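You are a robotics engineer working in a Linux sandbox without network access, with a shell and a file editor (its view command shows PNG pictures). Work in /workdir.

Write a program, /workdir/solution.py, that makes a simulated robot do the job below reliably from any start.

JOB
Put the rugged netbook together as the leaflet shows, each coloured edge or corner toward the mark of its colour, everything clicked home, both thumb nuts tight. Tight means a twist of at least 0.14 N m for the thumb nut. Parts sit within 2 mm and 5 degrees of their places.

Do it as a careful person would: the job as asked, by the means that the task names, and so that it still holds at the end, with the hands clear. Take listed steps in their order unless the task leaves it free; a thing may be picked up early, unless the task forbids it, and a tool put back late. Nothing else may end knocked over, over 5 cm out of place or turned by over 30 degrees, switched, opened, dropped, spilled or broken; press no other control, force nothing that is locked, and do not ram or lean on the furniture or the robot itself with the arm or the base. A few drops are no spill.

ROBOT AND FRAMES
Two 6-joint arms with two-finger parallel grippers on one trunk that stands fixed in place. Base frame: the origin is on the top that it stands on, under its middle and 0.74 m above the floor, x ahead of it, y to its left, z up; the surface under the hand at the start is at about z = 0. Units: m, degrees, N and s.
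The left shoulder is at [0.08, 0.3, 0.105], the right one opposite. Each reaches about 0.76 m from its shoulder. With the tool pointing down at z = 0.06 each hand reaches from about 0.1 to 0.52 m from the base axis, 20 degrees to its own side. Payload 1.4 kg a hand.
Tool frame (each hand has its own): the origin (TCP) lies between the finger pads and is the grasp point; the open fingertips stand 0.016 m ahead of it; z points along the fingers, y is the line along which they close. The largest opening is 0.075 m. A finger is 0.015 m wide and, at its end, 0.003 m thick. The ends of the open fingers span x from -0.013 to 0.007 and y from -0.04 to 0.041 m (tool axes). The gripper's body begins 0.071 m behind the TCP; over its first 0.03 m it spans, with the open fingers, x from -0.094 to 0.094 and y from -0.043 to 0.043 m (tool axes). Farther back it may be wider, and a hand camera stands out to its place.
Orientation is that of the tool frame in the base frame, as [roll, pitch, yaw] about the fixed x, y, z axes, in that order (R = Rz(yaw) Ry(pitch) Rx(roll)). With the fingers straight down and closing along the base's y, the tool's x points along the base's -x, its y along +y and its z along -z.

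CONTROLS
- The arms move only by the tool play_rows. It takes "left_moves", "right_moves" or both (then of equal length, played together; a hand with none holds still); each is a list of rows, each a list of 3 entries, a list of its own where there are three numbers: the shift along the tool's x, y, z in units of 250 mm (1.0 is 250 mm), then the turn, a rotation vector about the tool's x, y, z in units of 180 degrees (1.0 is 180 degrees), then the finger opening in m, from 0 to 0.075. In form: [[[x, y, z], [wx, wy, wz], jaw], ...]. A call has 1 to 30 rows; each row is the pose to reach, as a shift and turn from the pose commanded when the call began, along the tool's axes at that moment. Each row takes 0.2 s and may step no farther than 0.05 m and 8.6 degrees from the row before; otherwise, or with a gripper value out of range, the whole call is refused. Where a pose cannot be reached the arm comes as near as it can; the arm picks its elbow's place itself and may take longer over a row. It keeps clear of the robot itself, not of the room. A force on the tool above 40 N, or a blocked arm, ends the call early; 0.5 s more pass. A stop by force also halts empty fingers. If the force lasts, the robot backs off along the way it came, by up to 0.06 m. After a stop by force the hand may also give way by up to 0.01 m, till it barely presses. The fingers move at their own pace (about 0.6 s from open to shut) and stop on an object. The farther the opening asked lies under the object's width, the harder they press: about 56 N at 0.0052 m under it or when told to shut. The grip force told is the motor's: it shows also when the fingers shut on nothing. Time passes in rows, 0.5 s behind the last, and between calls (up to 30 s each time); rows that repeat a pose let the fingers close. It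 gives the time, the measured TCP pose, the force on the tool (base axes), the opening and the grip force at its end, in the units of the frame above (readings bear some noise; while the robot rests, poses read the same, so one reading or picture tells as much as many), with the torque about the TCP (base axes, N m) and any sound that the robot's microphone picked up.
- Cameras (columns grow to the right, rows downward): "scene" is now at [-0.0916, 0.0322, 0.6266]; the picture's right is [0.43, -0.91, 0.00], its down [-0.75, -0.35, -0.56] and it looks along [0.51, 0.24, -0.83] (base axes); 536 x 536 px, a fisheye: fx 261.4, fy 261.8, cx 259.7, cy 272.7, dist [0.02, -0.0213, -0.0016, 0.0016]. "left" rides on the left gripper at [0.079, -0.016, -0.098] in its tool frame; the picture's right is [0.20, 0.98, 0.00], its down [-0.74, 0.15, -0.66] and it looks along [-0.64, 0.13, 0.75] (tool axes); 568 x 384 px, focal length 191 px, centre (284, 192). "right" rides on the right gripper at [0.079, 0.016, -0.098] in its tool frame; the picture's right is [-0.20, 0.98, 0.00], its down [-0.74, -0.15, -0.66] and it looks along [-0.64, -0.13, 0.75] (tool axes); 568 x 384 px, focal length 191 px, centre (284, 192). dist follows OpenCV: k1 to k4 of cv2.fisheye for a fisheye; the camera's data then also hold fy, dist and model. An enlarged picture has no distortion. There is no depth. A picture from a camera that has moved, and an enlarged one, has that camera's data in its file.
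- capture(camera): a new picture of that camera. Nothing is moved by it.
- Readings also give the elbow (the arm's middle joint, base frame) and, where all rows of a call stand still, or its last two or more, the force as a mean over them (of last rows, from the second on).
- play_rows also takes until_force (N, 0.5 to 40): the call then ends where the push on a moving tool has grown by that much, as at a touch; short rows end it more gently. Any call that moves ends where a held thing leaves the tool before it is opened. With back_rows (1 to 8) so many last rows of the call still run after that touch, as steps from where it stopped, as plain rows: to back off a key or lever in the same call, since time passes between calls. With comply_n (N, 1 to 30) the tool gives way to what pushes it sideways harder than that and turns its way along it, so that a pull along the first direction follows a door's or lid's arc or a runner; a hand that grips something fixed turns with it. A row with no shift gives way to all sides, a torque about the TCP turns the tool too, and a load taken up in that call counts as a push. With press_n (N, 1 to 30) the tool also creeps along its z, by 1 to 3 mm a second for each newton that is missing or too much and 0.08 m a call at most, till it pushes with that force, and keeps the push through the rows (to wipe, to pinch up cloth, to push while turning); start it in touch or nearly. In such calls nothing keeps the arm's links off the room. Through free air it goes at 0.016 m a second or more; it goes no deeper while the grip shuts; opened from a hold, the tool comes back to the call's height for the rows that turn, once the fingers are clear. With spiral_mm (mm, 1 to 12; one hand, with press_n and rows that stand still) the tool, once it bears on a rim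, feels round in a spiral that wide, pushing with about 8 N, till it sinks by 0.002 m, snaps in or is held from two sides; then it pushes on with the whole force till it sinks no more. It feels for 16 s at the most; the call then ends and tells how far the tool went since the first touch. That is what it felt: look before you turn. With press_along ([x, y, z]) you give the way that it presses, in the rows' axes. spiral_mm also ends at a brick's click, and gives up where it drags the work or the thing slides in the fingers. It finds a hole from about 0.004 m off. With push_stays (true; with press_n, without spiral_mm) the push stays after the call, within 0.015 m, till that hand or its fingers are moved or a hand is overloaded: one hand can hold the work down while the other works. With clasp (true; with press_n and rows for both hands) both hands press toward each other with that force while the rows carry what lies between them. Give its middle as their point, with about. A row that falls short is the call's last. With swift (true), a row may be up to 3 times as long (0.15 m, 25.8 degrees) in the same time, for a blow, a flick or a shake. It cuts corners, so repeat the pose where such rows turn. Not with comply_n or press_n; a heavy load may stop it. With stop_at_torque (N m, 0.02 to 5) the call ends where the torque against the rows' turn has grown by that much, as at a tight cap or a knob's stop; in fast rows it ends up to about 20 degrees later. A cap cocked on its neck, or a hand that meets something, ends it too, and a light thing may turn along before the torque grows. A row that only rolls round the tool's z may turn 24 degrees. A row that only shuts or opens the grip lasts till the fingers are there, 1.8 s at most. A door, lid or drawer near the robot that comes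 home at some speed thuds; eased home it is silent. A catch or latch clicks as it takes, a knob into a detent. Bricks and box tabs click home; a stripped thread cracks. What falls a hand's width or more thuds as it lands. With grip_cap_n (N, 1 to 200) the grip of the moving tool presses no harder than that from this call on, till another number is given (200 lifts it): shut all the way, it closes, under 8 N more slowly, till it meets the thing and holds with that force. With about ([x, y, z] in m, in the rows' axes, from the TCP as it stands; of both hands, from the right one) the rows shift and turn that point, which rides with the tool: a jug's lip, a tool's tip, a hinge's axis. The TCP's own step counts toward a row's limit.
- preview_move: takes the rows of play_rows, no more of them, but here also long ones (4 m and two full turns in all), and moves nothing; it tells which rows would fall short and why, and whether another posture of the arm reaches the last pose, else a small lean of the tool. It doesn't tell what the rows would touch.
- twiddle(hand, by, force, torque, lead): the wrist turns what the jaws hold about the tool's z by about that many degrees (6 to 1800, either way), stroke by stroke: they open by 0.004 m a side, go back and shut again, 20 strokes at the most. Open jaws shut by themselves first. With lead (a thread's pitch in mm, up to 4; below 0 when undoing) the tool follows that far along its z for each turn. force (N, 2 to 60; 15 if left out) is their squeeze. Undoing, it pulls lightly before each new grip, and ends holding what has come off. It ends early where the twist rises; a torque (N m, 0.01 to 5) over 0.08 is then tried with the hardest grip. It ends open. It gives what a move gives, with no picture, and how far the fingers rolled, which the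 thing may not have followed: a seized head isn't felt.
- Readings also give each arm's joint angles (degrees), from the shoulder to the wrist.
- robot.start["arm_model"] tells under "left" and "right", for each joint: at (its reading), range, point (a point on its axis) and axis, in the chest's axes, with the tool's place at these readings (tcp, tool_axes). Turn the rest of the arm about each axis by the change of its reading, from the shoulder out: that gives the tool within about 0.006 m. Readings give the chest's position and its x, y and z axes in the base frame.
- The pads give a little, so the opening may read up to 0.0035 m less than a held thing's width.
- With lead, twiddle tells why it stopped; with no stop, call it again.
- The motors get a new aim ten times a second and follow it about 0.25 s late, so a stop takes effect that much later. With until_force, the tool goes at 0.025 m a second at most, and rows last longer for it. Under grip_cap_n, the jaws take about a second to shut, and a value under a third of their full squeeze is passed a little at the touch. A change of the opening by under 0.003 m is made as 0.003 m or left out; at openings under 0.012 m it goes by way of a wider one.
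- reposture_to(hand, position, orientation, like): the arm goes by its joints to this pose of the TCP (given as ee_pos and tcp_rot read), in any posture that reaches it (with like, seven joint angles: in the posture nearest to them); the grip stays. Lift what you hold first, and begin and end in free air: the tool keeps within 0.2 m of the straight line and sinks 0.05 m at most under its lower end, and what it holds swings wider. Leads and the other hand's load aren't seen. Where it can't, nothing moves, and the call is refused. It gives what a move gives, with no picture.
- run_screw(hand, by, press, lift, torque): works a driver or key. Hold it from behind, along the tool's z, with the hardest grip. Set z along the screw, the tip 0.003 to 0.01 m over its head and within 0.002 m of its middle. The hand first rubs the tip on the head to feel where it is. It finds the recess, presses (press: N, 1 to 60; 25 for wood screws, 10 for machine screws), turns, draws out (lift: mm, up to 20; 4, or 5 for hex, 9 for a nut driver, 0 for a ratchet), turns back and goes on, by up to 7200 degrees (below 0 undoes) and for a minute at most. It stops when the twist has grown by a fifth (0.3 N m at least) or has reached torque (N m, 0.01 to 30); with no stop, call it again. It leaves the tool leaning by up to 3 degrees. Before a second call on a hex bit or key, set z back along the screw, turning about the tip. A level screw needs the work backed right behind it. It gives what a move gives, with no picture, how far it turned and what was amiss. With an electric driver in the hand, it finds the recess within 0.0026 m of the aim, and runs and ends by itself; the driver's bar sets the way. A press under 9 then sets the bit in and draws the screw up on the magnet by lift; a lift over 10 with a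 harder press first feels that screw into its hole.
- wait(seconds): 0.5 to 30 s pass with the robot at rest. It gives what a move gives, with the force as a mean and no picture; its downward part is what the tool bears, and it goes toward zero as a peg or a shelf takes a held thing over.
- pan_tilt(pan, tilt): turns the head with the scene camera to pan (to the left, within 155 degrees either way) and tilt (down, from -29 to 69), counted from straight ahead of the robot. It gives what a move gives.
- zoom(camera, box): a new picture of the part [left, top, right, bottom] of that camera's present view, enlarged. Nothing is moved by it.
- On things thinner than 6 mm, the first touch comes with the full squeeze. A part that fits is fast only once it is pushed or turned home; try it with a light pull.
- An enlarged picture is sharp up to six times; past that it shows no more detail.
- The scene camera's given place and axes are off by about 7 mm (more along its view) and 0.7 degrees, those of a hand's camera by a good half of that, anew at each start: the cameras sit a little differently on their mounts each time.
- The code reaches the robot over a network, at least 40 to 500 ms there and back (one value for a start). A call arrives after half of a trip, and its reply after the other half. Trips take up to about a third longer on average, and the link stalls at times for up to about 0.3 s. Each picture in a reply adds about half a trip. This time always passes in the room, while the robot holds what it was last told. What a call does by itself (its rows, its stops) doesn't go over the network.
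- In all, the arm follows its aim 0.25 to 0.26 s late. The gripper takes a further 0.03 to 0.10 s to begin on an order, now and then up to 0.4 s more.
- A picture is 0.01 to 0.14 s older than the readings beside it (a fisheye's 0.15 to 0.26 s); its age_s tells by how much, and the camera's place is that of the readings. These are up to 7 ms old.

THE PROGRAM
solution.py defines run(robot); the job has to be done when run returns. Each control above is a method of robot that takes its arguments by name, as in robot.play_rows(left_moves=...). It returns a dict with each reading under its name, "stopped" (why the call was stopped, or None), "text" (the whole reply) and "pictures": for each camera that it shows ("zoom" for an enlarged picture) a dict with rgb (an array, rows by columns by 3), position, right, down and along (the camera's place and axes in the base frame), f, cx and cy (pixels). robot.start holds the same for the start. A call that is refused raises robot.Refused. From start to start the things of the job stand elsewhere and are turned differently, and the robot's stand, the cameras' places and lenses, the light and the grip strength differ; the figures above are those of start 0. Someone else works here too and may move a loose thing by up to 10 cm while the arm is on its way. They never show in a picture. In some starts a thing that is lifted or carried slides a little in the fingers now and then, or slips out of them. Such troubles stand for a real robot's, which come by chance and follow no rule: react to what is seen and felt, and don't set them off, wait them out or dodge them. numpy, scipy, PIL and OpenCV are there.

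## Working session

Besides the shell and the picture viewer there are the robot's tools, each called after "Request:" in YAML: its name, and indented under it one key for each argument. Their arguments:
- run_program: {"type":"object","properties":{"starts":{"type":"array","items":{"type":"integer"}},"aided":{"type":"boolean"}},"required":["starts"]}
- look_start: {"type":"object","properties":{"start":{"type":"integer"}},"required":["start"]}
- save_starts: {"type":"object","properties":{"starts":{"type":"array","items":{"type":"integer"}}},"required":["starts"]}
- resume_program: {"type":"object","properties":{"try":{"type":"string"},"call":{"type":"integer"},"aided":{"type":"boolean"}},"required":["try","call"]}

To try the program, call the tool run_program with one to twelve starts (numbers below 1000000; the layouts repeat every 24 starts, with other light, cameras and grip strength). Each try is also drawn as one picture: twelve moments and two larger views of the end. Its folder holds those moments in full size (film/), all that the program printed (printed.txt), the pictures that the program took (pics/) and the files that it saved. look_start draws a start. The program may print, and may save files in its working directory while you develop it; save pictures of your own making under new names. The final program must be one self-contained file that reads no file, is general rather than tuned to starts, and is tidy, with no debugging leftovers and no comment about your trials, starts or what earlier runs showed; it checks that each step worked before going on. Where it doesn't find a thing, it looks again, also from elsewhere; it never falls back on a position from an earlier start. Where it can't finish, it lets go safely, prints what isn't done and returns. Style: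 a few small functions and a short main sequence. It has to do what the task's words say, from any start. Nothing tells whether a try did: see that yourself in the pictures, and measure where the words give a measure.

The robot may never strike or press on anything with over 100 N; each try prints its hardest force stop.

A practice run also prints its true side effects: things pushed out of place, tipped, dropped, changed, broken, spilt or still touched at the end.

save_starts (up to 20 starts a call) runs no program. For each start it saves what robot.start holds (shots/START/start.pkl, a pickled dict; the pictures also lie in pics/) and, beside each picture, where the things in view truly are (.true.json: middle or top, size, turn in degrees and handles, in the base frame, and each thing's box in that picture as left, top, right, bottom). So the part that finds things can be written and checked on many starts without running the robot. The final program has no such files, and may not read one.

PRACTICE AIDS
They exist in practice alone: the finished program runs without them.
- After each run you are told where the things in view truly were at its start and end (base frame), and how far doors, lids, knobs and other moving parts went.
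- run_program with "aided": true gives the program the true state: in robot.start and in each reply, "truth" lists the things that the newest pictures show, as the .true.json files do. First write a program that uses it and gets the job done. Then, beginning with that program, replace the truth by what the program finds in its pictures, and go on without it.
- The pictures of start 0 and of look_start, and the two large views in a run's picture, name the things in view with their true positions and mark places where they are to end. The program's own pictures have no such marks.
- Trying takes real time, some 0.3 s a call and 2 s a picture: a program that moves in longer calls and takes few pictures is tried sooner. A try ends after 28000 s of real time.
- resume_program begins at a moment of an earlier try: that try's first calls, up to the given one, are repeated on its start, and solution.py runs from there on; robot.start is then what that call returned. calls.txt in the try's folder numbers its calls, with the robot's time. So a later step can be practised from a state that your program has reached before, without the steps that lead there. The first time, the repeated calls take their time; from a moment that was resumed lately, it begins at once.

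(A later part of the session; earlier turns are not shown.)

```bash
cd /workdir && cat dev/shapes.py dev/plan.py
```

```text
from vis import *


# ---------------------------------------------------------------- the netbook and its parts
# The netbook's frame lies on the middle of the mainboard, with y toward the battery bay. Each part's frame lies
# under its middle (the heat sink's under its plate), turned as the part sits in the netbook.

BOARD, GREEN, DARK, BLACK, GREY = (38, 72, 50), (40, 90, 55), (40, 40, 42), (15, 15, 15), (76, 77, 81)
WHITE, CREAM, STEEL, COPPER, TAN = (190, 190, 188), (160, 157, 145), (130, 130, 130), (150, 85, 40), (160, 135, 85)
YELLOW, ORANGE, RED, NAVY, PURPLE = (175, 145, 35), (195, 95, 25), (160, 30, 35), (35, 62, 115), (62, 40, 95)
RIM, FLOOR = 14.8, -20.6
BOARD_HEIGHT = 23.5 * MM
STUDS = [(36, 68.5), (36, -68.5)]
PEGS = [(-137, -66.5), (-137, 117.4), (137, -66.5), (137, 117.4)]


def holes(places, width, top, colour=BLACK):
    return [disc(x, y, width, top, top + 0.05, colour) for x, y in places]


def brackets(x, y, width, depth, leg):
    """The four corner brackets round a seat."""
    corners = [(x + i * (width / 2 + 3), y + j * (depth / 2 + 3), i, j) for i, j in product((1, -1), repeat=2)]
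    return [slab(*sorted([u, u - i * a]), *sorted([v, v - j * b]), 0, 4.7, DARK, False)
            for u, v, i, j in corners for a, b in ((leg + 2.5, 2.5), (2.5, leg + 2.5))]


def pins(x, y, dx, dy, top):
    return [box(x + k * dx, y + k * dy, 2.6, 2.6, 0, top, STEEL, False) for k in (1, -1)]


NETBOOK = Shape([
    slab(-127, 127, -80, 80, FLOOR, 0, BOARD, False), slab(-103.5, 103.5, 83.25, 132.65, FLOOR, -3, GREY),
    slab(-149.4, -122.2, -82.4, 132.65, FLOOR, RIM, GREY), slab(122.2, 149.4, -82.4, 132.65, FLOOR, RIM, GREY),
    slab(-122.2, 122.2, -82.4, -77.65, FLOOR, RIM, GREY), slab(-122.2, 122.2, 77.6, 83.25, FLOOR, RIM, GREY),
    slab(-122.2, -103.5, 83.25, 132.65, FLOOR, RIM, GREY), slab(103.5, 122.2, 83.25, 132.65, FLOOR, RIM, GREY),
    slab(126, 146.15, -4.6, 55.65, RIM, RIM + 0.15, WHITE), slab(46.85, 79.05, 78.55, 83.75, RIM, RIM + 0.3, ORANGE),
    box(-16.05, 45.5, 32.9, 32.9, 0, 2, TAN), prism([[-45.15, 63.3], [-33.75, 74.65], [-45.15, 74.65]], 0, 0.2, WHITE),
    box(80, 50.55, 34.15, 5, 0, 0.55, ORANGE), box(105.55, 65.5, 6, 10, 0, 0.55, RED), disc(33, 38.5, 16, 0, 2.45, DARK),
    box(-4.05, 11.7, 56, 4, 0, 2, YELLOW), box(-4.05, -1.45, 60, 22.2, 0, 1.95, DARK),
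    box(-4.05, -32.35, 56, 4, 0, 2, YELLOW), box(-4.05, -45.5, 60, 22.2, 0, 1.95, DARK),
    box(-80.1, -13.95, 20, 4, 0, 2, YELLOW), box(-80.1, -26.5, 23.9, 21.1, 0, 1.95, DARK),
    *[box(x, y, side, side, 0, 0.9, DARK)
      for x, y, side in [(-95, 65.5, 9.9), (60, 61.5, 8.9), (-50.1, -22.5, 7.9), (42, -14.5, 11.9)]],
    *[disc(x, y, 12, 0, 15, GREY) for x, y in STUDS], *[disc(x, y, 5, 15, 25, (160,) * 3) for x, y in STUDS],
    *[disc(x, y, 6.85, RIM, 18.4, (55,) * 3) for x, y in PEGS],
    *brackets(-16.05, 45.5, 35, 35, 4.1), *brackets(-4.05, -1.5, 67.6, 30, 5), *brackets(-4.05, -45.5, 67.6, 30, 5),
    *brackets(-80.1, -26.5, 30, 26.8, 4), *brackets(80, 9.5, 54, 78.5, 9.8), *brackets(92, 65.5, 14, 16, 2.5),
    *[box(33 + i * 8.7, 38.5 + j * 8.7, 5, 5, 0, 6.2, DARK, False) for i, j in product((1, -1), repeat=2)],
    *pins(-77.9, 19.5, 21, 21, 7), *pins(-16.05, 45.5, 24, 14, 14.4), *pins(-78, -55.5, 24, 0, 8),
    *pins(78, -55.5, 24, 0, 8)], 2 * MM)

HULL = Shape([slab(-151, 151, -84, 134, FLOOR, RIM + 1, UNKNOWN, False)])

SHAPES = {
    'fan': Shape([box(0, 0, 50, 50, 0, 10.7, DARK), disc(0, 0, 18.2, 10.7, 11, STEEL),
                  *holes([(21, 21), (-21, -21)], 4.2, 10.7)], MM),
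    'processor': Shape([box(0, 0, 35, 35, 0, 1.8, GREEN), box(0, 0, 24, 24, 1.8, 3, STEEL),
                        prism([[-17.1, 7.3], [-7.3, 17.1], [-17.1, 17.1]], 1.8, 1.95, WHITE)], MM),
    'heat sink': Shape([box(0, 0, 60.4, 40.2, 0, 3, COPPER), *holes([(24, 14), (-24, -14)], 3.8, 3),
                        slab(-5, 15, -3.8, 3.8, 3, 6, COPPER, False), slab(-102.7, -24, 8.3, 15.85, 3, 6, COPPER),
                        slab(-102.7, -95.2, -3.5, 8.3, 3, 6, COPPER), slab(-102.8, -89.9, -50, -3.5, -2.3, 8, COPPER)]),
    'clip': Shape([box(0, 0, 65.8, 10.8, 0, 2.5, BLUE, False), box(0, 0, 65.8, 10.8, 2.5, 2.6, STEEL),
                   *holes([(27.8, 0), (-27.8, 0)], 3.9, 2.6, BLUE)], MM),
    'coin cell': Shape([disc(0, 0, 20, 0, 3.1, BLUE, False), disc(0, 0, 20, 3.1, 3.2, STEEL)], MM),
    'wireless card': Shape([box(0, 0, 30, 26.9, 0, 1.3, PURPLE), slab(-13.1, 13.1, 9.1, 13.4, 1.3, 1.45, YELLOW),
                            box(0, -2, 24, 18, 1.3, 3.2, STEEL), box(0, -2, 20.1, 13.1, 3.2, 3.3, WHITE)], MM),
    'memory': Shape([box(0, 0, 67.8, 29.9, 1.1, 2.5, NAVY), slab(-31.3, 31.3, 11.05, 14.85, 2.5, 2.65, YELLOW),
                     *[box(x, -1.7, 11.1, 14.1, 2.5, 3.9, DARK) for x in (-22.2, -8.05, 8.05, 22.2)],
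                     box(-15.1, -1.7, 24.3, 10.3, 3.9, 4, WHITE)], MM),
    'speaker': Shape([box(0, 0, 56, 15.8, 0, 12, DARK), disc(0, 0, 29, 12, 12.2, STEEL, depth=11.2),
                      *holes([(24, 0), (-24, 0)], 4.1, 12)], MM),
    'inlet': Shape([box(0, 0, 13.6, 15.75, 0, 12, CREAM), slab(2.65, 6.75, -7.2, 7.2, 12, 12.1, RED)], 0.7 * MM),
    'disk': Shape([box(0, 0, 54, 78.3, 0, 8.4, BLUE, False), box(0, 0, 54, 78.3, 8.4, 8.5, STEEL),
                   slab(-22.1, 22.1, -28.4, 11.8, 8.5, 8.6, WHITE), slab(-20, 20, 36.15, 39, 8.5, 8.8, ORANGE)]),
    'cover': Shape([box(0, 0, 250, 164.2, 0, 2, GREY), box(0, 0, 129, 13, 2, 12, GREY, False),
                    slab(-78.4, -22, -58.2, -31.9, 2, 2.1, WHITE), *holes(STUDS, 6.5, 2, BLUE),
                    *[box(-80.2, 29 + 5 * k, 40, 2.2, 2, 2.1, DARK, abs(k) == 3) for k in range(-3, 4)]], 2 * MM),
    'nut': Shape([disc(0, 0, 19.65, 0, 9, BLUE, False), disc(0, 0, 19.65, 9, 9.1, STEEL),
                  *holes([(0, 0)], 5.65, 9.1, (40, 55, 70))], MM),
    'battery': Shape([box(0, 0, 206, 47.4, 0, 20, DARK), slab(-81, -20.7, -12.8, -4.9, 20, 20.1, WHITE),
                      slab(47.5, 80.9, -24, -21.2, 1, 20.3, ORANGE)], 2 * MM),
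    'foot': Shape([disc(0, 0, 18, 0, 11.5, ORANGE), disc(0, 0, 15, 11.5, 13, ORANGE, False)], MM),
}

# What else stands about: the leaflet from the middle of its lower edge, the pink mat from its middle, and the robot's
# own mast and arm bases.
LEAFLET = Shape([block(oblong(-5, 200, -213, 213), oblong(128, 150, -213, 213), 0, 270, UNKNOWN, False)])
PINK_MAT = Shape([box(0, 0, 212, 238, 0, 4, PINK, False)])
STANDS = Shape([disc(-8, 0, 112, 0, 12, UNKNOWN, False),
                block(oblong(-60, 50, -56, 56), oblong(-160, -34, -56, 56), 0, 400, UNKNOWN, False),
                *[disc(60, y, 100, 0, 170, UNKNOWN, False) for y in (300, -300)],
                *[box(60, y, 84, 220, 0, 2, UNKNOWN, False) for y in (300, -300)]])


@lru_cache(200)
def fingers(width):
    """Both fingers in the hand's frame at this opening (m)."""
    levels = [(0, 6, -0.15, 2.93), (26.3, 29.3, 0.75, 7.54), (66, 64.2, 3.34, 24.3)]
    blocks = []
    for side in (1, -1):
        rings = [oblong(-6, back, *sorted(side * (width / MM / 2 + np.array(faces)))) for _, back, *faces in levels]
        blocks += [block(rings[k], rings[k + 1], levels[k][0], levels[k + 1][0], (60, 60, 60)) for k in (0, 1)]
    return Shape(blocks, MM)
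from arm import *


# ---------------------------------------------------------------- what goes where, and how it can be held

Kind = namedtuple('Kind', 'turns lever perch weight proud push grips')
Seat = namedtuple('Seat', 'kind place entry')
Hold = namedtuple('Hold', 'strain arm number hand grasp width')

# For each kind of part: how many turns leave it looking the same; how far out its guides lie and how high it is laid
# out (mm); its weight (N); how far above its seat it comes to rest (mm); whether it is pushed home while held or when
# free; and its grips as the place of the fingertips, the turn of the closing line from the part's y, and the width.
KINDS = {
    'fan': Kind(2, 30, 0, 0, 0, None, [(0, 0, 2.5, 0, 50), (0, 0, 2.5, 90, 50)]),
    'processor': Kind(1, 18, 12, 0, 0, None, [(0, 0, -1, 0, 35), (0, 0, -1, 90, 35)]),
    'heat sink': Kind(1, 28, 3, 1, 0, None, [(-6, 0, 0, 0, 40.2), (10, 0, 0, 0, 40.2), (0, -8, 0, 90, 60.4)]),
    'clip': Kind(2, 28, 12, 0, 2, 'held', [(0, 0, -0.5, 90, 65.8), (0, 0, 0, 0, 10.8)]),
    'coin cell': Kind(24, 0, 12, 0, 1.5, 'free', [(0, 0, 0.6, 0, 20)]),
    'wireless card': Kind(1, 15, 12, 0, 2, 'free', [(0, 0, -1.2, 0, 26.9), (0, 0, -1.2, 90, 30)]),
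    'memory': Kind(1, 34, 12, 0, 1.2, 'free', [(0, 0, -0.2, 0, 29.9), (0, 0, -0.2, 90, 67.8)]),
    'speaker': Kind(2, 24, 0, 0, 0, None, [(0, 0, 3.5, 0, 15.8), (0, 0, 3.5, 90, 56)]),
    'inlet': Kind(1, 8, 0, 0, 0, None, [(0, -3, 7.5, 90, 13.6)]),
    'disk': Kind(1, 39, 0, 0.5, 0, None, [(0, 0, 2, 90, 54)]),
    'cover': Kind(1, 70, 0, 1.2, 0, None, [(0, 0, 4, 0, 13)]),
    'nut': Kind(24, 0, 0, 0, 4, None, [(0, 0, 2.5, 0, 19.6)]),
    'battery': Kind(1, 70, 0, 3, 5, 'free', [(0, 0, 16, 0, 47.4)]),
    'foot': Kind(24, 0, 0, 0, 0.5, 'held', [(0, 0, 3.5, 0, 18)]),
    'fingertips': Kind(24, 0, 0, 0, 0, 'held', [(0, 0, 0, 0, 0)]),
}

# The leaflet's order: the kind, its place in the netbook (mm and degrees) and the height at which its guides begin.
SEATS = [Seat(kind, flat(x * MM, y * MM, z * MM, yaw), entry * MM) for kind, x, y, z, yaw, entry in [
    ('fan', -77.9, 19.5, 0, 0, 7), ('processor', -16.05, 45.5, 2, 0, 4.7), ('heat sink', -16.05, 45.5, 5, 0, 14.4),
    ('clip', -16.05, 45.5, 10.5, 30.26, 14.4), ('coin cell', 33, 38.5, 2.45, 0, 6.2),
    ('wireless card', -80.1, -26.5, 2, 0, 4.7), ('memory', -4.05, -1.5, 2, 0, 4.7), ('memory', -4.05, -45.5, 2, 0, 4.7),
    ('speaker', -78, -55.5, 0, 0, 8), ('speaker', 78, -55.5, 0, 0, 8), ('inlet', 92, 65.5, 0, 0, 4.7),
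    ('disk', 80, 9.5, 0, 0, 4.7), ('cover', 0, 0, 15, 0, 25), *[('nut', x, y, 17, 0, 25) for x, y in STUDS],
    ('battery', 0, 108, -3, 0, 14.8), *[('foot', x, y, RIM, 0, 18.4) for x, y in PEGS]]]


@lru_cache(None)
def grasps(kind):
    """Hand poses in the part's frame with width and lean: each grip from both sides, leaning about the closing line."""
    return [(flat(x * MM, y * MM, z * MM, yaw + side) @ pose(rotation=turn([0, np.radians(lean), 0]))
             @ flat(-np.clip(lean / 25, -1, 1) * 5 * MM), width * MM, lean)
            for (x, y, z, yaw, width), side, lean in product(KINDS[kind].grips, (0, 180), range(-45, 46, 5))]


def finger_gap(hand, opening, things):
    """The least gap between the fingers and the things, which are (shape, pose) pairs."""
    own, gaps = fingers(round(min(opening, WIDE), 3)), [0.01]
    points = np.r_[own.edges[own.edges[:, 2] < 0.03][::2, :3], own.corners]
    for shape, place in things:
        relative = inv(place) @ hand
        if np.linalg.norm(relative[:2, 3]) < 0.08 + np.linalg.norm(shape.corners, axis=1).max():
            gaps += [shape.gaps(apply(relative, points)).min(), own.gaps(apply(inv(relative), shape.corners)).min()]
    return min(gaps)


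def widest(hand, width, things):
    """An opening of the fingers that shares the free space between the part and the things round it."""
    gap = finger_gap(hand, width + 3 * MM, things)
    return next((width + spare for spare in np.array([18, 13, 9, 6]) * MM
                 if finger_gap(hand, width + spare, things) > min(spare / 4, gap - 0.1 * MM)), width + 4 * MM)


def holds(arms, kind, place, things, spare, lift=0.0, among=None, near=None):
    """The easiest way for each arm and grasp to hold a part at this place, with the jaws opened by spare.

    In the netbook, where the fingers may have to stay higher, lift tells by how much.
    """
    found, turns = {}, KINDS[kind].turns
    places = np.array([place @ flat(yaw=360 * k / turns) for k in range(turns)])
    for arm, (number, (grasp, width, lean)) in product(arms, enumerate(grasps(kind))):
        if among is not None and (arm.side, number) not in among:
            continue
        hands = places @ grasp
        angles = arm.solve(hands)
        room = np.minimum(arm.chain.room(angles), arm.chain.room(arm.solve(flat(z=0.02) @ hands)) + 2)
        strains = 6 / np.maximum(room, 1) + (lean / 15) ** 2 + np.maximum(0.8 - angles[:, 2], 0) * 4
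        if near:
            strains += np.abs(angles - arm.angles).max(1) if arm is near else 2
        for k in sorted(np.flatnonzero(room > 3), key=strains.__getitem__):
            balls = arm.balls(angles[k], loaded=False)[:-2]
            space = min(ball_gap(balls, arm.furniture), (balls[:, 2] - balls[:, 3]).min())
            gap = finger_gap(flat(z=lift) @ hands[k], width + spare, things) if space > 0 else 0
            if gap > 0.2 * MM and ball_gap(balls[balls[:, 3] > 0.01], things) > -5 * MM:
                crowding = 12 * MM / (gap + 2 * MM) + 0.01 / (space + 0.004)
                weakness = max(30 - arm.strength(angles[k]), 0) / 1.5 * (lift > 0 and KINDS[kind].push == 'held')
                found[arm.side, number] = Hold(strains[k] + crowding + weakness, arm, number, hands[k], grasp, width)
                break
    return found


def reachable(hold):
    """Whether there is a clear way to the hold."""
    arm = hold.arm
    return arm.route(arm.ready, arm.solve(hold.hand))[0] > -2 * MM


def easiest(starts, ends):
    """The easiest pair of holds that share arm and grasp, with their strain first; or None."""
    pairs = sorted([(starts[key].strain + ends[key].strain, starts[key], ends[key]) for key in starts if key in ends],
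                   key=lambda pair: pair[0])
    return next((pair for pair in pairs[:12] if reachable(pair[1])), None)
```

```bash
cd /workdir && cat dev/arm.py
```

```text
from shapes import *
from devlog import log, show, U


# ---------------------------------------------------------------- the arms
# An arm's six angles: heading, upper arm, forearm and wrist pitch, wrist lean, roll. The hand's frame lies between
# the ends of the fingertips, with z up along the fingers, y along their closing line and the camera toward -x.

AXES = np.array([[0, 0, 1], [0, 1, 0], [0, 1, 0], [0, 1, 0], [1, 0, 0], [0, 0, 1]], float)
HAND_IN_TOOL = pose((1 * MM, 0, 16 * MM), np.diag([-1.0, 1, -1]))
STIFFNESS = np.array([80, 80, 80, 10, 10, 10])
PLAY = np.radians([0.32, 1.05, 0.9, 0.72, 0.86, 0.72])
WIDE, CRUISE, SHOULDER_TORQUE, WRIST_TORQUE = 0.075, 0.065, 11.2, 3.2
PARKED = np.radians([0, -40, 85, -135, 0, 0])
STRETCH, FOLD = np.radians([18, 130])

# Balls round the gripper, the camera, its stalk and its line of sight: x, y, z in the hand's frame and radius.
GRIPPER = MM * np.array([[44, 0, 115, 62], [20, 30, 85, 30], [20, -30, 85, 30], [45, 0, 170, 45], [-79, 0, 114, 36],
                         [-45, 0, 160, 25], [-26, 0, 38, 3], [-52, 0, 76, 3]])


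class Mishap(Exception):
    """A step didn't work."""


def ball_gap(balls, obstacles):
    """The least gap between the balls and the obstacles, which are (shape, pose) pairs."""
    return min((shape.gaps(apply(inv(place), balls[:, :3])) - balls[:, 3]).min() for shape, place in obstacles)


class Chain:
    """The geometry of one arm."""

    def __init__(self, start, side):
        model, used = start['arm_model'][side], [0, 1, 3, 4, 5, 6]
        points, axes = np.array(model['point'])[used] + start['chest position'], np.array(model['axis'])[used]
        hand = pose(np.add(model['tcp'], start['chest position']), np.array(model['tool_axes']).T) @ HAND_IN_TOOL
        wrist = points[5] + axes[5] * (axes[5] @ (points[4] - points[5]))
        lengths = np.linalg.norm(np.diff([*points[1:4], wrist], axis=0), axis=1)
        self.links = np.array([[*points[0, :2], points[1, 2]], [np.linalg.norm((points[1] - points[0])[:2]), 0, 0],
                               UP * lengths[0], UP * lengths[1], -UP * lengths[2], 0 * UP, -apply(inv(hand), wrist)])
        self.rest = self.angles(hand)
        signs = np.sign((self.jacobian(self.rest)[3:].T * axes).sum(1))
        ranges = np.array(model['range'])[used] - np.array(model['at'])[used, None]
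        self.limits = np.sort(self.rest[:, None] + signs[:, None] * np.radians(ranges)).T

    def frames(self, angles):
        steps = [pose(link, turn(axis * angle)) for link, axis, angle in zip(self.links, AXES, angles)]
        return np.array(list(accumulate([*steps, pose(self.links[6])], np.matmul)))

    def hand(self, angles):
        return self.frames(angles)[-1]

    def jacobian(self, angles):
        frames = self.frames(angles)
        axes = (frames[:6, :3, :3] @ AXES[:, :, None])[:, :, 0]
        return np.c_[np.cross(axes, frames[6, :3, 3] - frames[:6, :3, 3]), axes].T

    def angles(self, hand):
        """The angles for one hand pose or an array of them; NaN where the arm is too short."""
        x, y, z = np.moveaxis(hand[..., :3, 3] - hand[..., :3, :3] @ self.links[6] - self.links[0], -1, 0)
        heading = np.arctan2(y, x)
        cos, sin = np.cos(heading)[..., None], np.sin(heading)[..., None]
        ahead, aside = cos * hand[..., 0, :3] + sin * hand[..., 1, :3], cos * hand[..., 1, :3] - sin * hand[..., 0, :3]
        pitch = np.arctan2(ahead[..., 2], hand[..., 2, 2])
        upper, fore, drop = self.links[2:5, 2]
        out, high = np.hypot(x, y) - self.links[1, 0] - drop * np.sin(pitch), z - drop * np.cos(pitch)
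        bend = (out ** 2 + high ** 2 - upper ** 2 - fore ** 2) / (2 * upper * fore)
        elbow = np.arccos(np.where(np.abs(bend) < 1, bend, np.nan))
        shoulder = np.arctan2(out, high) - np.arctan2(fore * np.sin(elbow), upper + fore * np.cos(elbow))
        return np.stack([heading, shoulder, elbow, pitch - shoulder - elbow, -np.arcsin(np.clip(aside[..., 2], -1, 1)),
                         np.arctan2(aside[..., 0], aside[..., 1])], -1)

    def room(self, angles):
        """How many degrees the angles keep from their limits, from a straight elbow and from a folded one."""
        elbow = angles[..., 2:3]
        spare = np.concatenate([angles - self.limits[0], self.limits[1] - angles, elbow - STRETCH, FOLD - elbow], -1)
        return np.degrees(np.nan_to_num(spare.min(-1), nan=-1))


class Arm:
    """One arm with its camera. Poses are the hand's true ones; angles are those that the motors read."""

    def __init__(self, robot, side, furniture):
        self.robot, self.side, self.chain, self.furniture = robot, side, Chain(robot.start, side), furniture
        self.offsets, self.gains, self.drift = np.zeros(6), np.ones(6), np.eye(4)
        self.play, self.sag = PLAY.copy(), np.zeros(6)
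        self.jaw, self.clicked, self.clarity = WIDE, False, 0
        self.held = self.hold = self.grasp = None
        self.base = flat(*self.chain.links[0, :2])
        self.inward = -np.sign(self.base[1, 3])
        self.ready = self.solve(self.base @ flat(0, 0, 0.1, 10 * self.inward) @ flat(0.28))
        self.read(robot.start)
        self.command = self.angles
        self.mount = self.told_mount = inv(self.hand()) @ View(robot.start['pictures'][side]).told

    def listen(self, reply):
        heard = str(reply.get('heard'))
        self.clicked = 'snap' in heard or self.clicked and 'pop' not in heard

    def read(self, reply):
        self.reply, self.width = reply, reply[self.side + '_width']
        log('reply', reply)
        self.listen(reply)
        rotation = Rotation.from_euler('xyz', reply[self.side + '_tcp_rot'], degrees=True).as_matrix()
        self.angles = self.chain.angles(pose(reply[self.side + '_ee_pos'], rotation) @ HAND_IN_TOOL)

    def bent(self, angles):
        return self.chain.rest + self.offsets + self.gains * (angles - self.chain.rest)

    def hand(self, angles=None):
        return self.drift @ self.chain.hand(self.bent(self.angles if angles is None else angles))

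    def solve(self, hand):
        return self.chain.rest + (self.chain.angles(inv(self.drift) @ hand) - self.chain.rest - self.offsets) / self.gains

    def balls(self, angles, loaded=True):
        """Balls that enclose the forearm, the wrist and the gripper, and points on the fingers' ends and the load."""
        *_, elbow, wrist, lean, _, hand = self.drift @ self.chain.frames(self.bent(angles))
        links = np.r_[np.linspace(elbow[:3, 3], wrist[:3, 3], 5), [lean[:3, 3]]]
        points = [[0, self.jaw / 2, 0], [0, -self.jaw / 2, 0]]
        if self.held and loaded:
            points = np.r_[points, apply(inv(self.grasp), self.held.shape.edges[::10, :3])]
        return np.r_[np.c_[links, np.full(6, 0.05)], np.c_[apply(hand, GRIPPER[:, :3]), GRIPPER[:, 3]],
                     np.c_[apply(hand, points), np.zeros(len(points))]]

    def send(self, commands, rests=2, **options):
        """Plays the commanded angles as rows."""
        steps = [self.command]
        for command in commands:
            command = np.clip(command, *(self.chain.limits + [[0.01], [-0.01]]))
            gap = between(self.chain.hand(steps[-1]), self.chain.hand(command))
            count = int(max(np.linalg.norm(gap[:3]) / 0.042, np.linalg.norm(gap[3:]) / 0.13)) + 1
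            steps += list(np.linspace(steps[-1], command, count + 1)[1:])
        steps = steps[1:] + steps[-1:] * rests
        for first in range(0, len(steps), 30):
            origin = self.chain.hand(self.command) @ inv(HAND_IN_TOOL)
            moves = [between(origin, self.chain.hand(step) @ inv(HAND_IN_TOOL)) for step in steps[first:first + 30]]
            rows = [[(move[:3] / 0.25).tolist(), (move[3:] / np.pi).tolist(), float(self.jaw)] for move in moves]
            self.read(self.robot.play_rows(**{self.side + '_moves': rows}, **options))
            self.command = steps[first:first + 30][-1]
            trouble = self.reply['stopped'] or next((key for key in self.reply if 'out of reach' in key), None)
            if trouble:
                self.restart(self.reach(flat(z=0.01) @ self.hand()))
                raise Mishap(f'the {self.side} arm was stopped: {trouble}')

    def restart(self, angles):
        """Goes to these angles by an absolute command, since a stop of either arm leaves the last one unknown."""
        tool = self.chain.hand(angles) @ inv(HAND_IN_TOOL)
        turned = Rotation.from_matrix(tool[:3, :3]).as_euler('xyz', degrees=True)
        self.read(self.robot.reposture_to(hand=self.side, position=tool[:3, 3].tolist(), orientation=turned.tolist()))
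        self.command = angles

    def friction(self, angles):
        """How far each joint trails its command; at the shoulder that grows with the arm's outreach."""
        return self.play * [1, np.clip(-self.chain.jacobian(angles)[2, 1] / 0.33, 0.5, 1.5), 1, 1, 1, 1]

    def bear(self, angles, push=0):
        """Allows for the weight of the held part at this posture, and for a push that the hand is to give."""
        self.sag = (UP * (self.held.weight if self.held else 0) + push) @ self.chain.jacobian(angles)[:3] / STIFFNESS

    def follow(self, path, rests=3, ease=False):
        """Leads the joints through these angles, each commanded ahead by its friction; returns the ways they last went.

        With ease, the last row takes that lead off again.
        """
        at, commands, way = self.angles, [], np.zeros(6)
        for angles in path:
            moving, lead = np.abs(angles - at) > np.radians(0.1), self.friction(angles)
            turned = np.where(moving, np.sign(angles - at), way)
            if (turned != way).any() and len(path) > 1:
                commands.append(at + self.sag + turned * lead * 0.8)
            at, way = np.where(moving, angles, at), turned
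            commands.append(at + self.sag + way * lead)
        before = self.angles
        self.send(commands + commands[-1:] * (rests - ease) + [at + self.sag] * ease, 0)
        log('move', self.side, int(ease), *[np.degrees(v).round(2).tolist() for v in (at, at - before, at - self.angles, way / 57.3, self.play, self.sag)])
        return way

    def adjust(self, path):
        """Makes a short move in free air, and learns from how far the joints miss its end."""
        moved = np.abs(path[-1] - self.angles) > 0.004
        way = self.follow(path, ease=True)
        miss = np.clip(path[-1] - self.angles, -0.02, 0.02) * moved
        small = np.clip(miss, -0.005, 0.005)
        self.play = np.clip(self.play + 0.15 * way * small + 0.02 * (PLAY - self.play), 0.6 * PLAY, 1.4 * PLAY)
        self.sag = np.clip(self.sag + 0.6 * miss - 0.45 * small, -0.025, 0.025)

    def reach(self, hand):
        """The angles for this pose or, where a joint can't follow, for its place with the least lean in or out."""
        across = np.cross(unit((hand[:3, 3] - self.base[:3, 3]) * [1, 1, 0]), UP)
        leans = sorted(range(-20, 70), key=abs)
        angles = self.solve(np.array([pose(hand[:3, 3], turn(across * np.radians(lean)) @ hand[:3, :3]) for lean in leans]))
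        room = self.chain.room(angles * [1, 1, 1, 1, 1, 0])
        return angles[np.argmax(room > min(2, room.max() - 0.1))]

    def polar(self, angles):
        """The hand's bearing from the arm's base, its distance and height, its turn from that bearing and its lean."""
        hand = inv(self.base) @ self.hand(angles)
        x, y, z = hand[:3, 3]
        yaw, pitch, roll = Rotation.from_matrix(hand[:3, :3]).as_euler('ZYX')
        twist = angles[5] + (yaw - np.arctan2(y, x) - angles[5] + np.pi) % (2 * np.pi) - np.pi
        return np.array([np.arctan2(y, x), np.hypot(x, y), z, twist, pitch, roll])

    def passing(self, polar):
        """The angles for a pose on the way, raised so far that the hand and its load clear all that lies about."""
        bearing, distance, height, twist, pitch, roll = polar
        hand = self.base @ flat(yaw=np.degrees(bearing)) @ pose(
            (distance, 0, height), Rotation.from_euler('ZYX', [twist, pitch, roll]).as_matrix())
        for _ in range(2):
            balls = self.balls(self.reach(hand))
            hand[2, 3] += max(CRUISE - (balls[:, 2] - 0.7 * balls[:, 3]).min(), 0)
        return self.reach(hand)

    def route(self, first, last):
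        """A way between two postures that rises, swings over and comes down; and its gap to the furniture."""
        ends, best = [self.polar(first), self.polar(last)], (-np.inf, None)
        for outmost, farthest, extra in ((0.05, 0.42, 0), (0.05, 0.33, 0), (-1.5, 0.33, 0), (0.05, 0.36, 0.05), (0.05, 0.27, 0.03)):
            stops = ends[:]
            if best[1] or np.abs((ends[1] - ends[0]) * [1, 3, 0, 0.5, 0.5, 0.5]).max() > 0.2:
                inner = np.sort(self.inward * np.array([outmost, 1.15]))
                stops[1:1] = [np.r_[np.clip(bearing, *inner), np.clip(distance, 0.27, farthest), CRUISE + extra, rest]
                              for bearing, distance, _, *rest in ends]
            way = [self.passing(polar) for a, b in zip(stops, stops[1:]) for polar in np.linspace(
                a, b, int(np.abs((b - a) * [1.4, 4, 0, 1, 1, 1]).max() / 0.12) + 2)[1:]]
            way = [self.passing(ends[0]), *way]
            gap = ball_gap(np.concatenate([self.balls(angles) for angles in way]), self.furniture)
            if gap > best[0] + 2 * MM:
                best = gap, [*self.straight(first, way[0]), *way[1:], *self.straight(way[-1], last)]
            if gap > 0.01:
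                break
        return best

    def straight(self, first, last, step=0.018):
        """Angles along the straight line between two postures."""
        here, way = self.hand(first), between(self.hand(first), self.hand(last))
        count = int(np.linalg.norm(way[:3]) / step) + 1
        return [self.reach(nudge(here, way * k / count)) for k in range(1, count)] + [last]

    def travel(self, angles):
        if self.hand()[2, 3] > 0.25:
            self.restart(self.ready)
        gap, way = self.route(self.angles, angles)
        log('route', gap * 1e3, len(way))
        self.bear(angles)
        self.follow(way, ease=True)

    def park(self):
        """Folds the arm upward, out of the other arm's way and the scene camera's sight."""
        if self.hand()[2, 3] < 0.25:
            self.travel(self.ready)
            self.follow([PARKED], rests=0)

    def line(self, hand):
        """Angles for a slow move along a straight line to this pose."""
        return self.straight(self.angles, self.reach(hand), 0.006)

    def rise(self, height, rests=1):
        self.bear(self.angles)
        self.follow(self.line(flat(z=height) @ self.hand()), rests)

    def swung(self, angles, height):
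        """The angles with the shoulder alone turned so far that the hand is at this height."""
        angles = angles.copy()
        for _ in range(3):
            angles[1] += (height - self.hand(angles)[2, 3]) / self.chain.jacobian(angles)[2, 1]
        return angles

    def lower(self, height):
        """Brings the hand to this height by the shoulder alone, which leaves the other joints held by their friction."""
        count = int(abs(height - self.hand()[2, 3]) / 0.005) + 1
        self.follow(np.linspace(self.angles, self.swung(self.angles, height), count + 1)[1:])

    def trim(self, height):
        """Corrects the hand's height by elbow and wrist, as the shoulder moves in jumps when the arm is far out."""
        miss = np.inf
        for _ in range(4):
            last, miss = miss, height - self.hand()[2, 3]
            if abs(miss) < 0.8 * MM or miss < -2 * MM and last - miss > -0.5 * MM and last < 0:
                return
            steps = np.linalg.lstsq(self.chain.jacobian(self.angles)[:3, 2:4], UP * max(miss, -3 * MM), rcond=None)[0]
            self.follow([self.angles + np.r_[0, 0, steps, 0, 0]], ease=True)
            log('trim', miss * 1e3, (height - self.hand()[2, 3]) * 1e3)

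    def strength(self, angles):
        """How hard the hand can press down in this posture before the shoulder or the wrist gives too far."""
        levers = self.chain.jacobian(angles)[2]
        return min(SHOULDER_TORQUE / abs(levers[1]), WRIST_TORQUE / np.linalg.norm(levers[3:5]))

    def press(self, *forces):
        """Loads the joints so that the resting hand presses straight down, with each force in turn till a click."""
        last = 0
        for force in np.unique(np.minimum(forces, self.strength(self.angles))):
            resting = self.angles + self.sag + self.friction(self.angles) * [0, 1, 0, 0, 0, 0]
            load = -self.chain.jacobian(self.angles)[2] / STIFFNESS
            self.send([resting + load * step for step in np.linspace(last, force, int((force - last) / 5) + 2)[1:]])
            log('pressed', force, self.reply.get(self.side + '_mean force'), self.clicked, self.hand()[:3, 3] * 1e3)
            last = force
            if self.clicked:
                break
        self.send(np.linspace(self.command, self.angles + self.sag, int(last / 12) + 2)[1:], rests=1)

    def grip(self, opening, **options):
        """Moves the fingers, with the strain taken off the joints."""
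        self.jaw = min(opening, WIDE)
        self.send([self.angles + self.sag], **options)

    def look(self, points=None, margin=0.0):
        """A picture by the hand's camera, enlarged till it just holds the points with a margin round them."""
        lens = self.robot.start['pictures'][self.side]
        centre = half = middle = np.array([lens['cx'], lens['cy']])
        if points is not None:
            seen = apply(inv(self.hand() @ self.mount), points)
            corners = np.concatenate([(seen[:, :2] + k * margin) / np.maximum(seen[:, 2:], 0.02) for k in (1, -1)])
            corners = np.clip(centre + lens['f'] * corners, 0, 2 * centre)
            half = centre * np.clip((np.ptp(corners, axis=0) / (2 * centre)).max(), 0.2, 1)
            middle = np.clip((corners.min(0) + corners.max(0)) / 2, half, 2 * centre - half)
        if half[0] < 0.95 * centre[0]:
            reply = self.robot.zoom(camera=self.side, box=[*(middle - half).tolist(), *(middle + half).tolist()])
        else:
            reply = self.robot.capture(camera=self.side)
        self.listen(reply)
        log('truth', reply)
        view = View(*reply['pictures'].values())
        self.angles = self.chain.angles(view.told @ inv(self.told_mount))
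        view.place, view.blind = self.hand() @ self.mount, [(fingers(self.width), inv(self.mount))]
        return view
```

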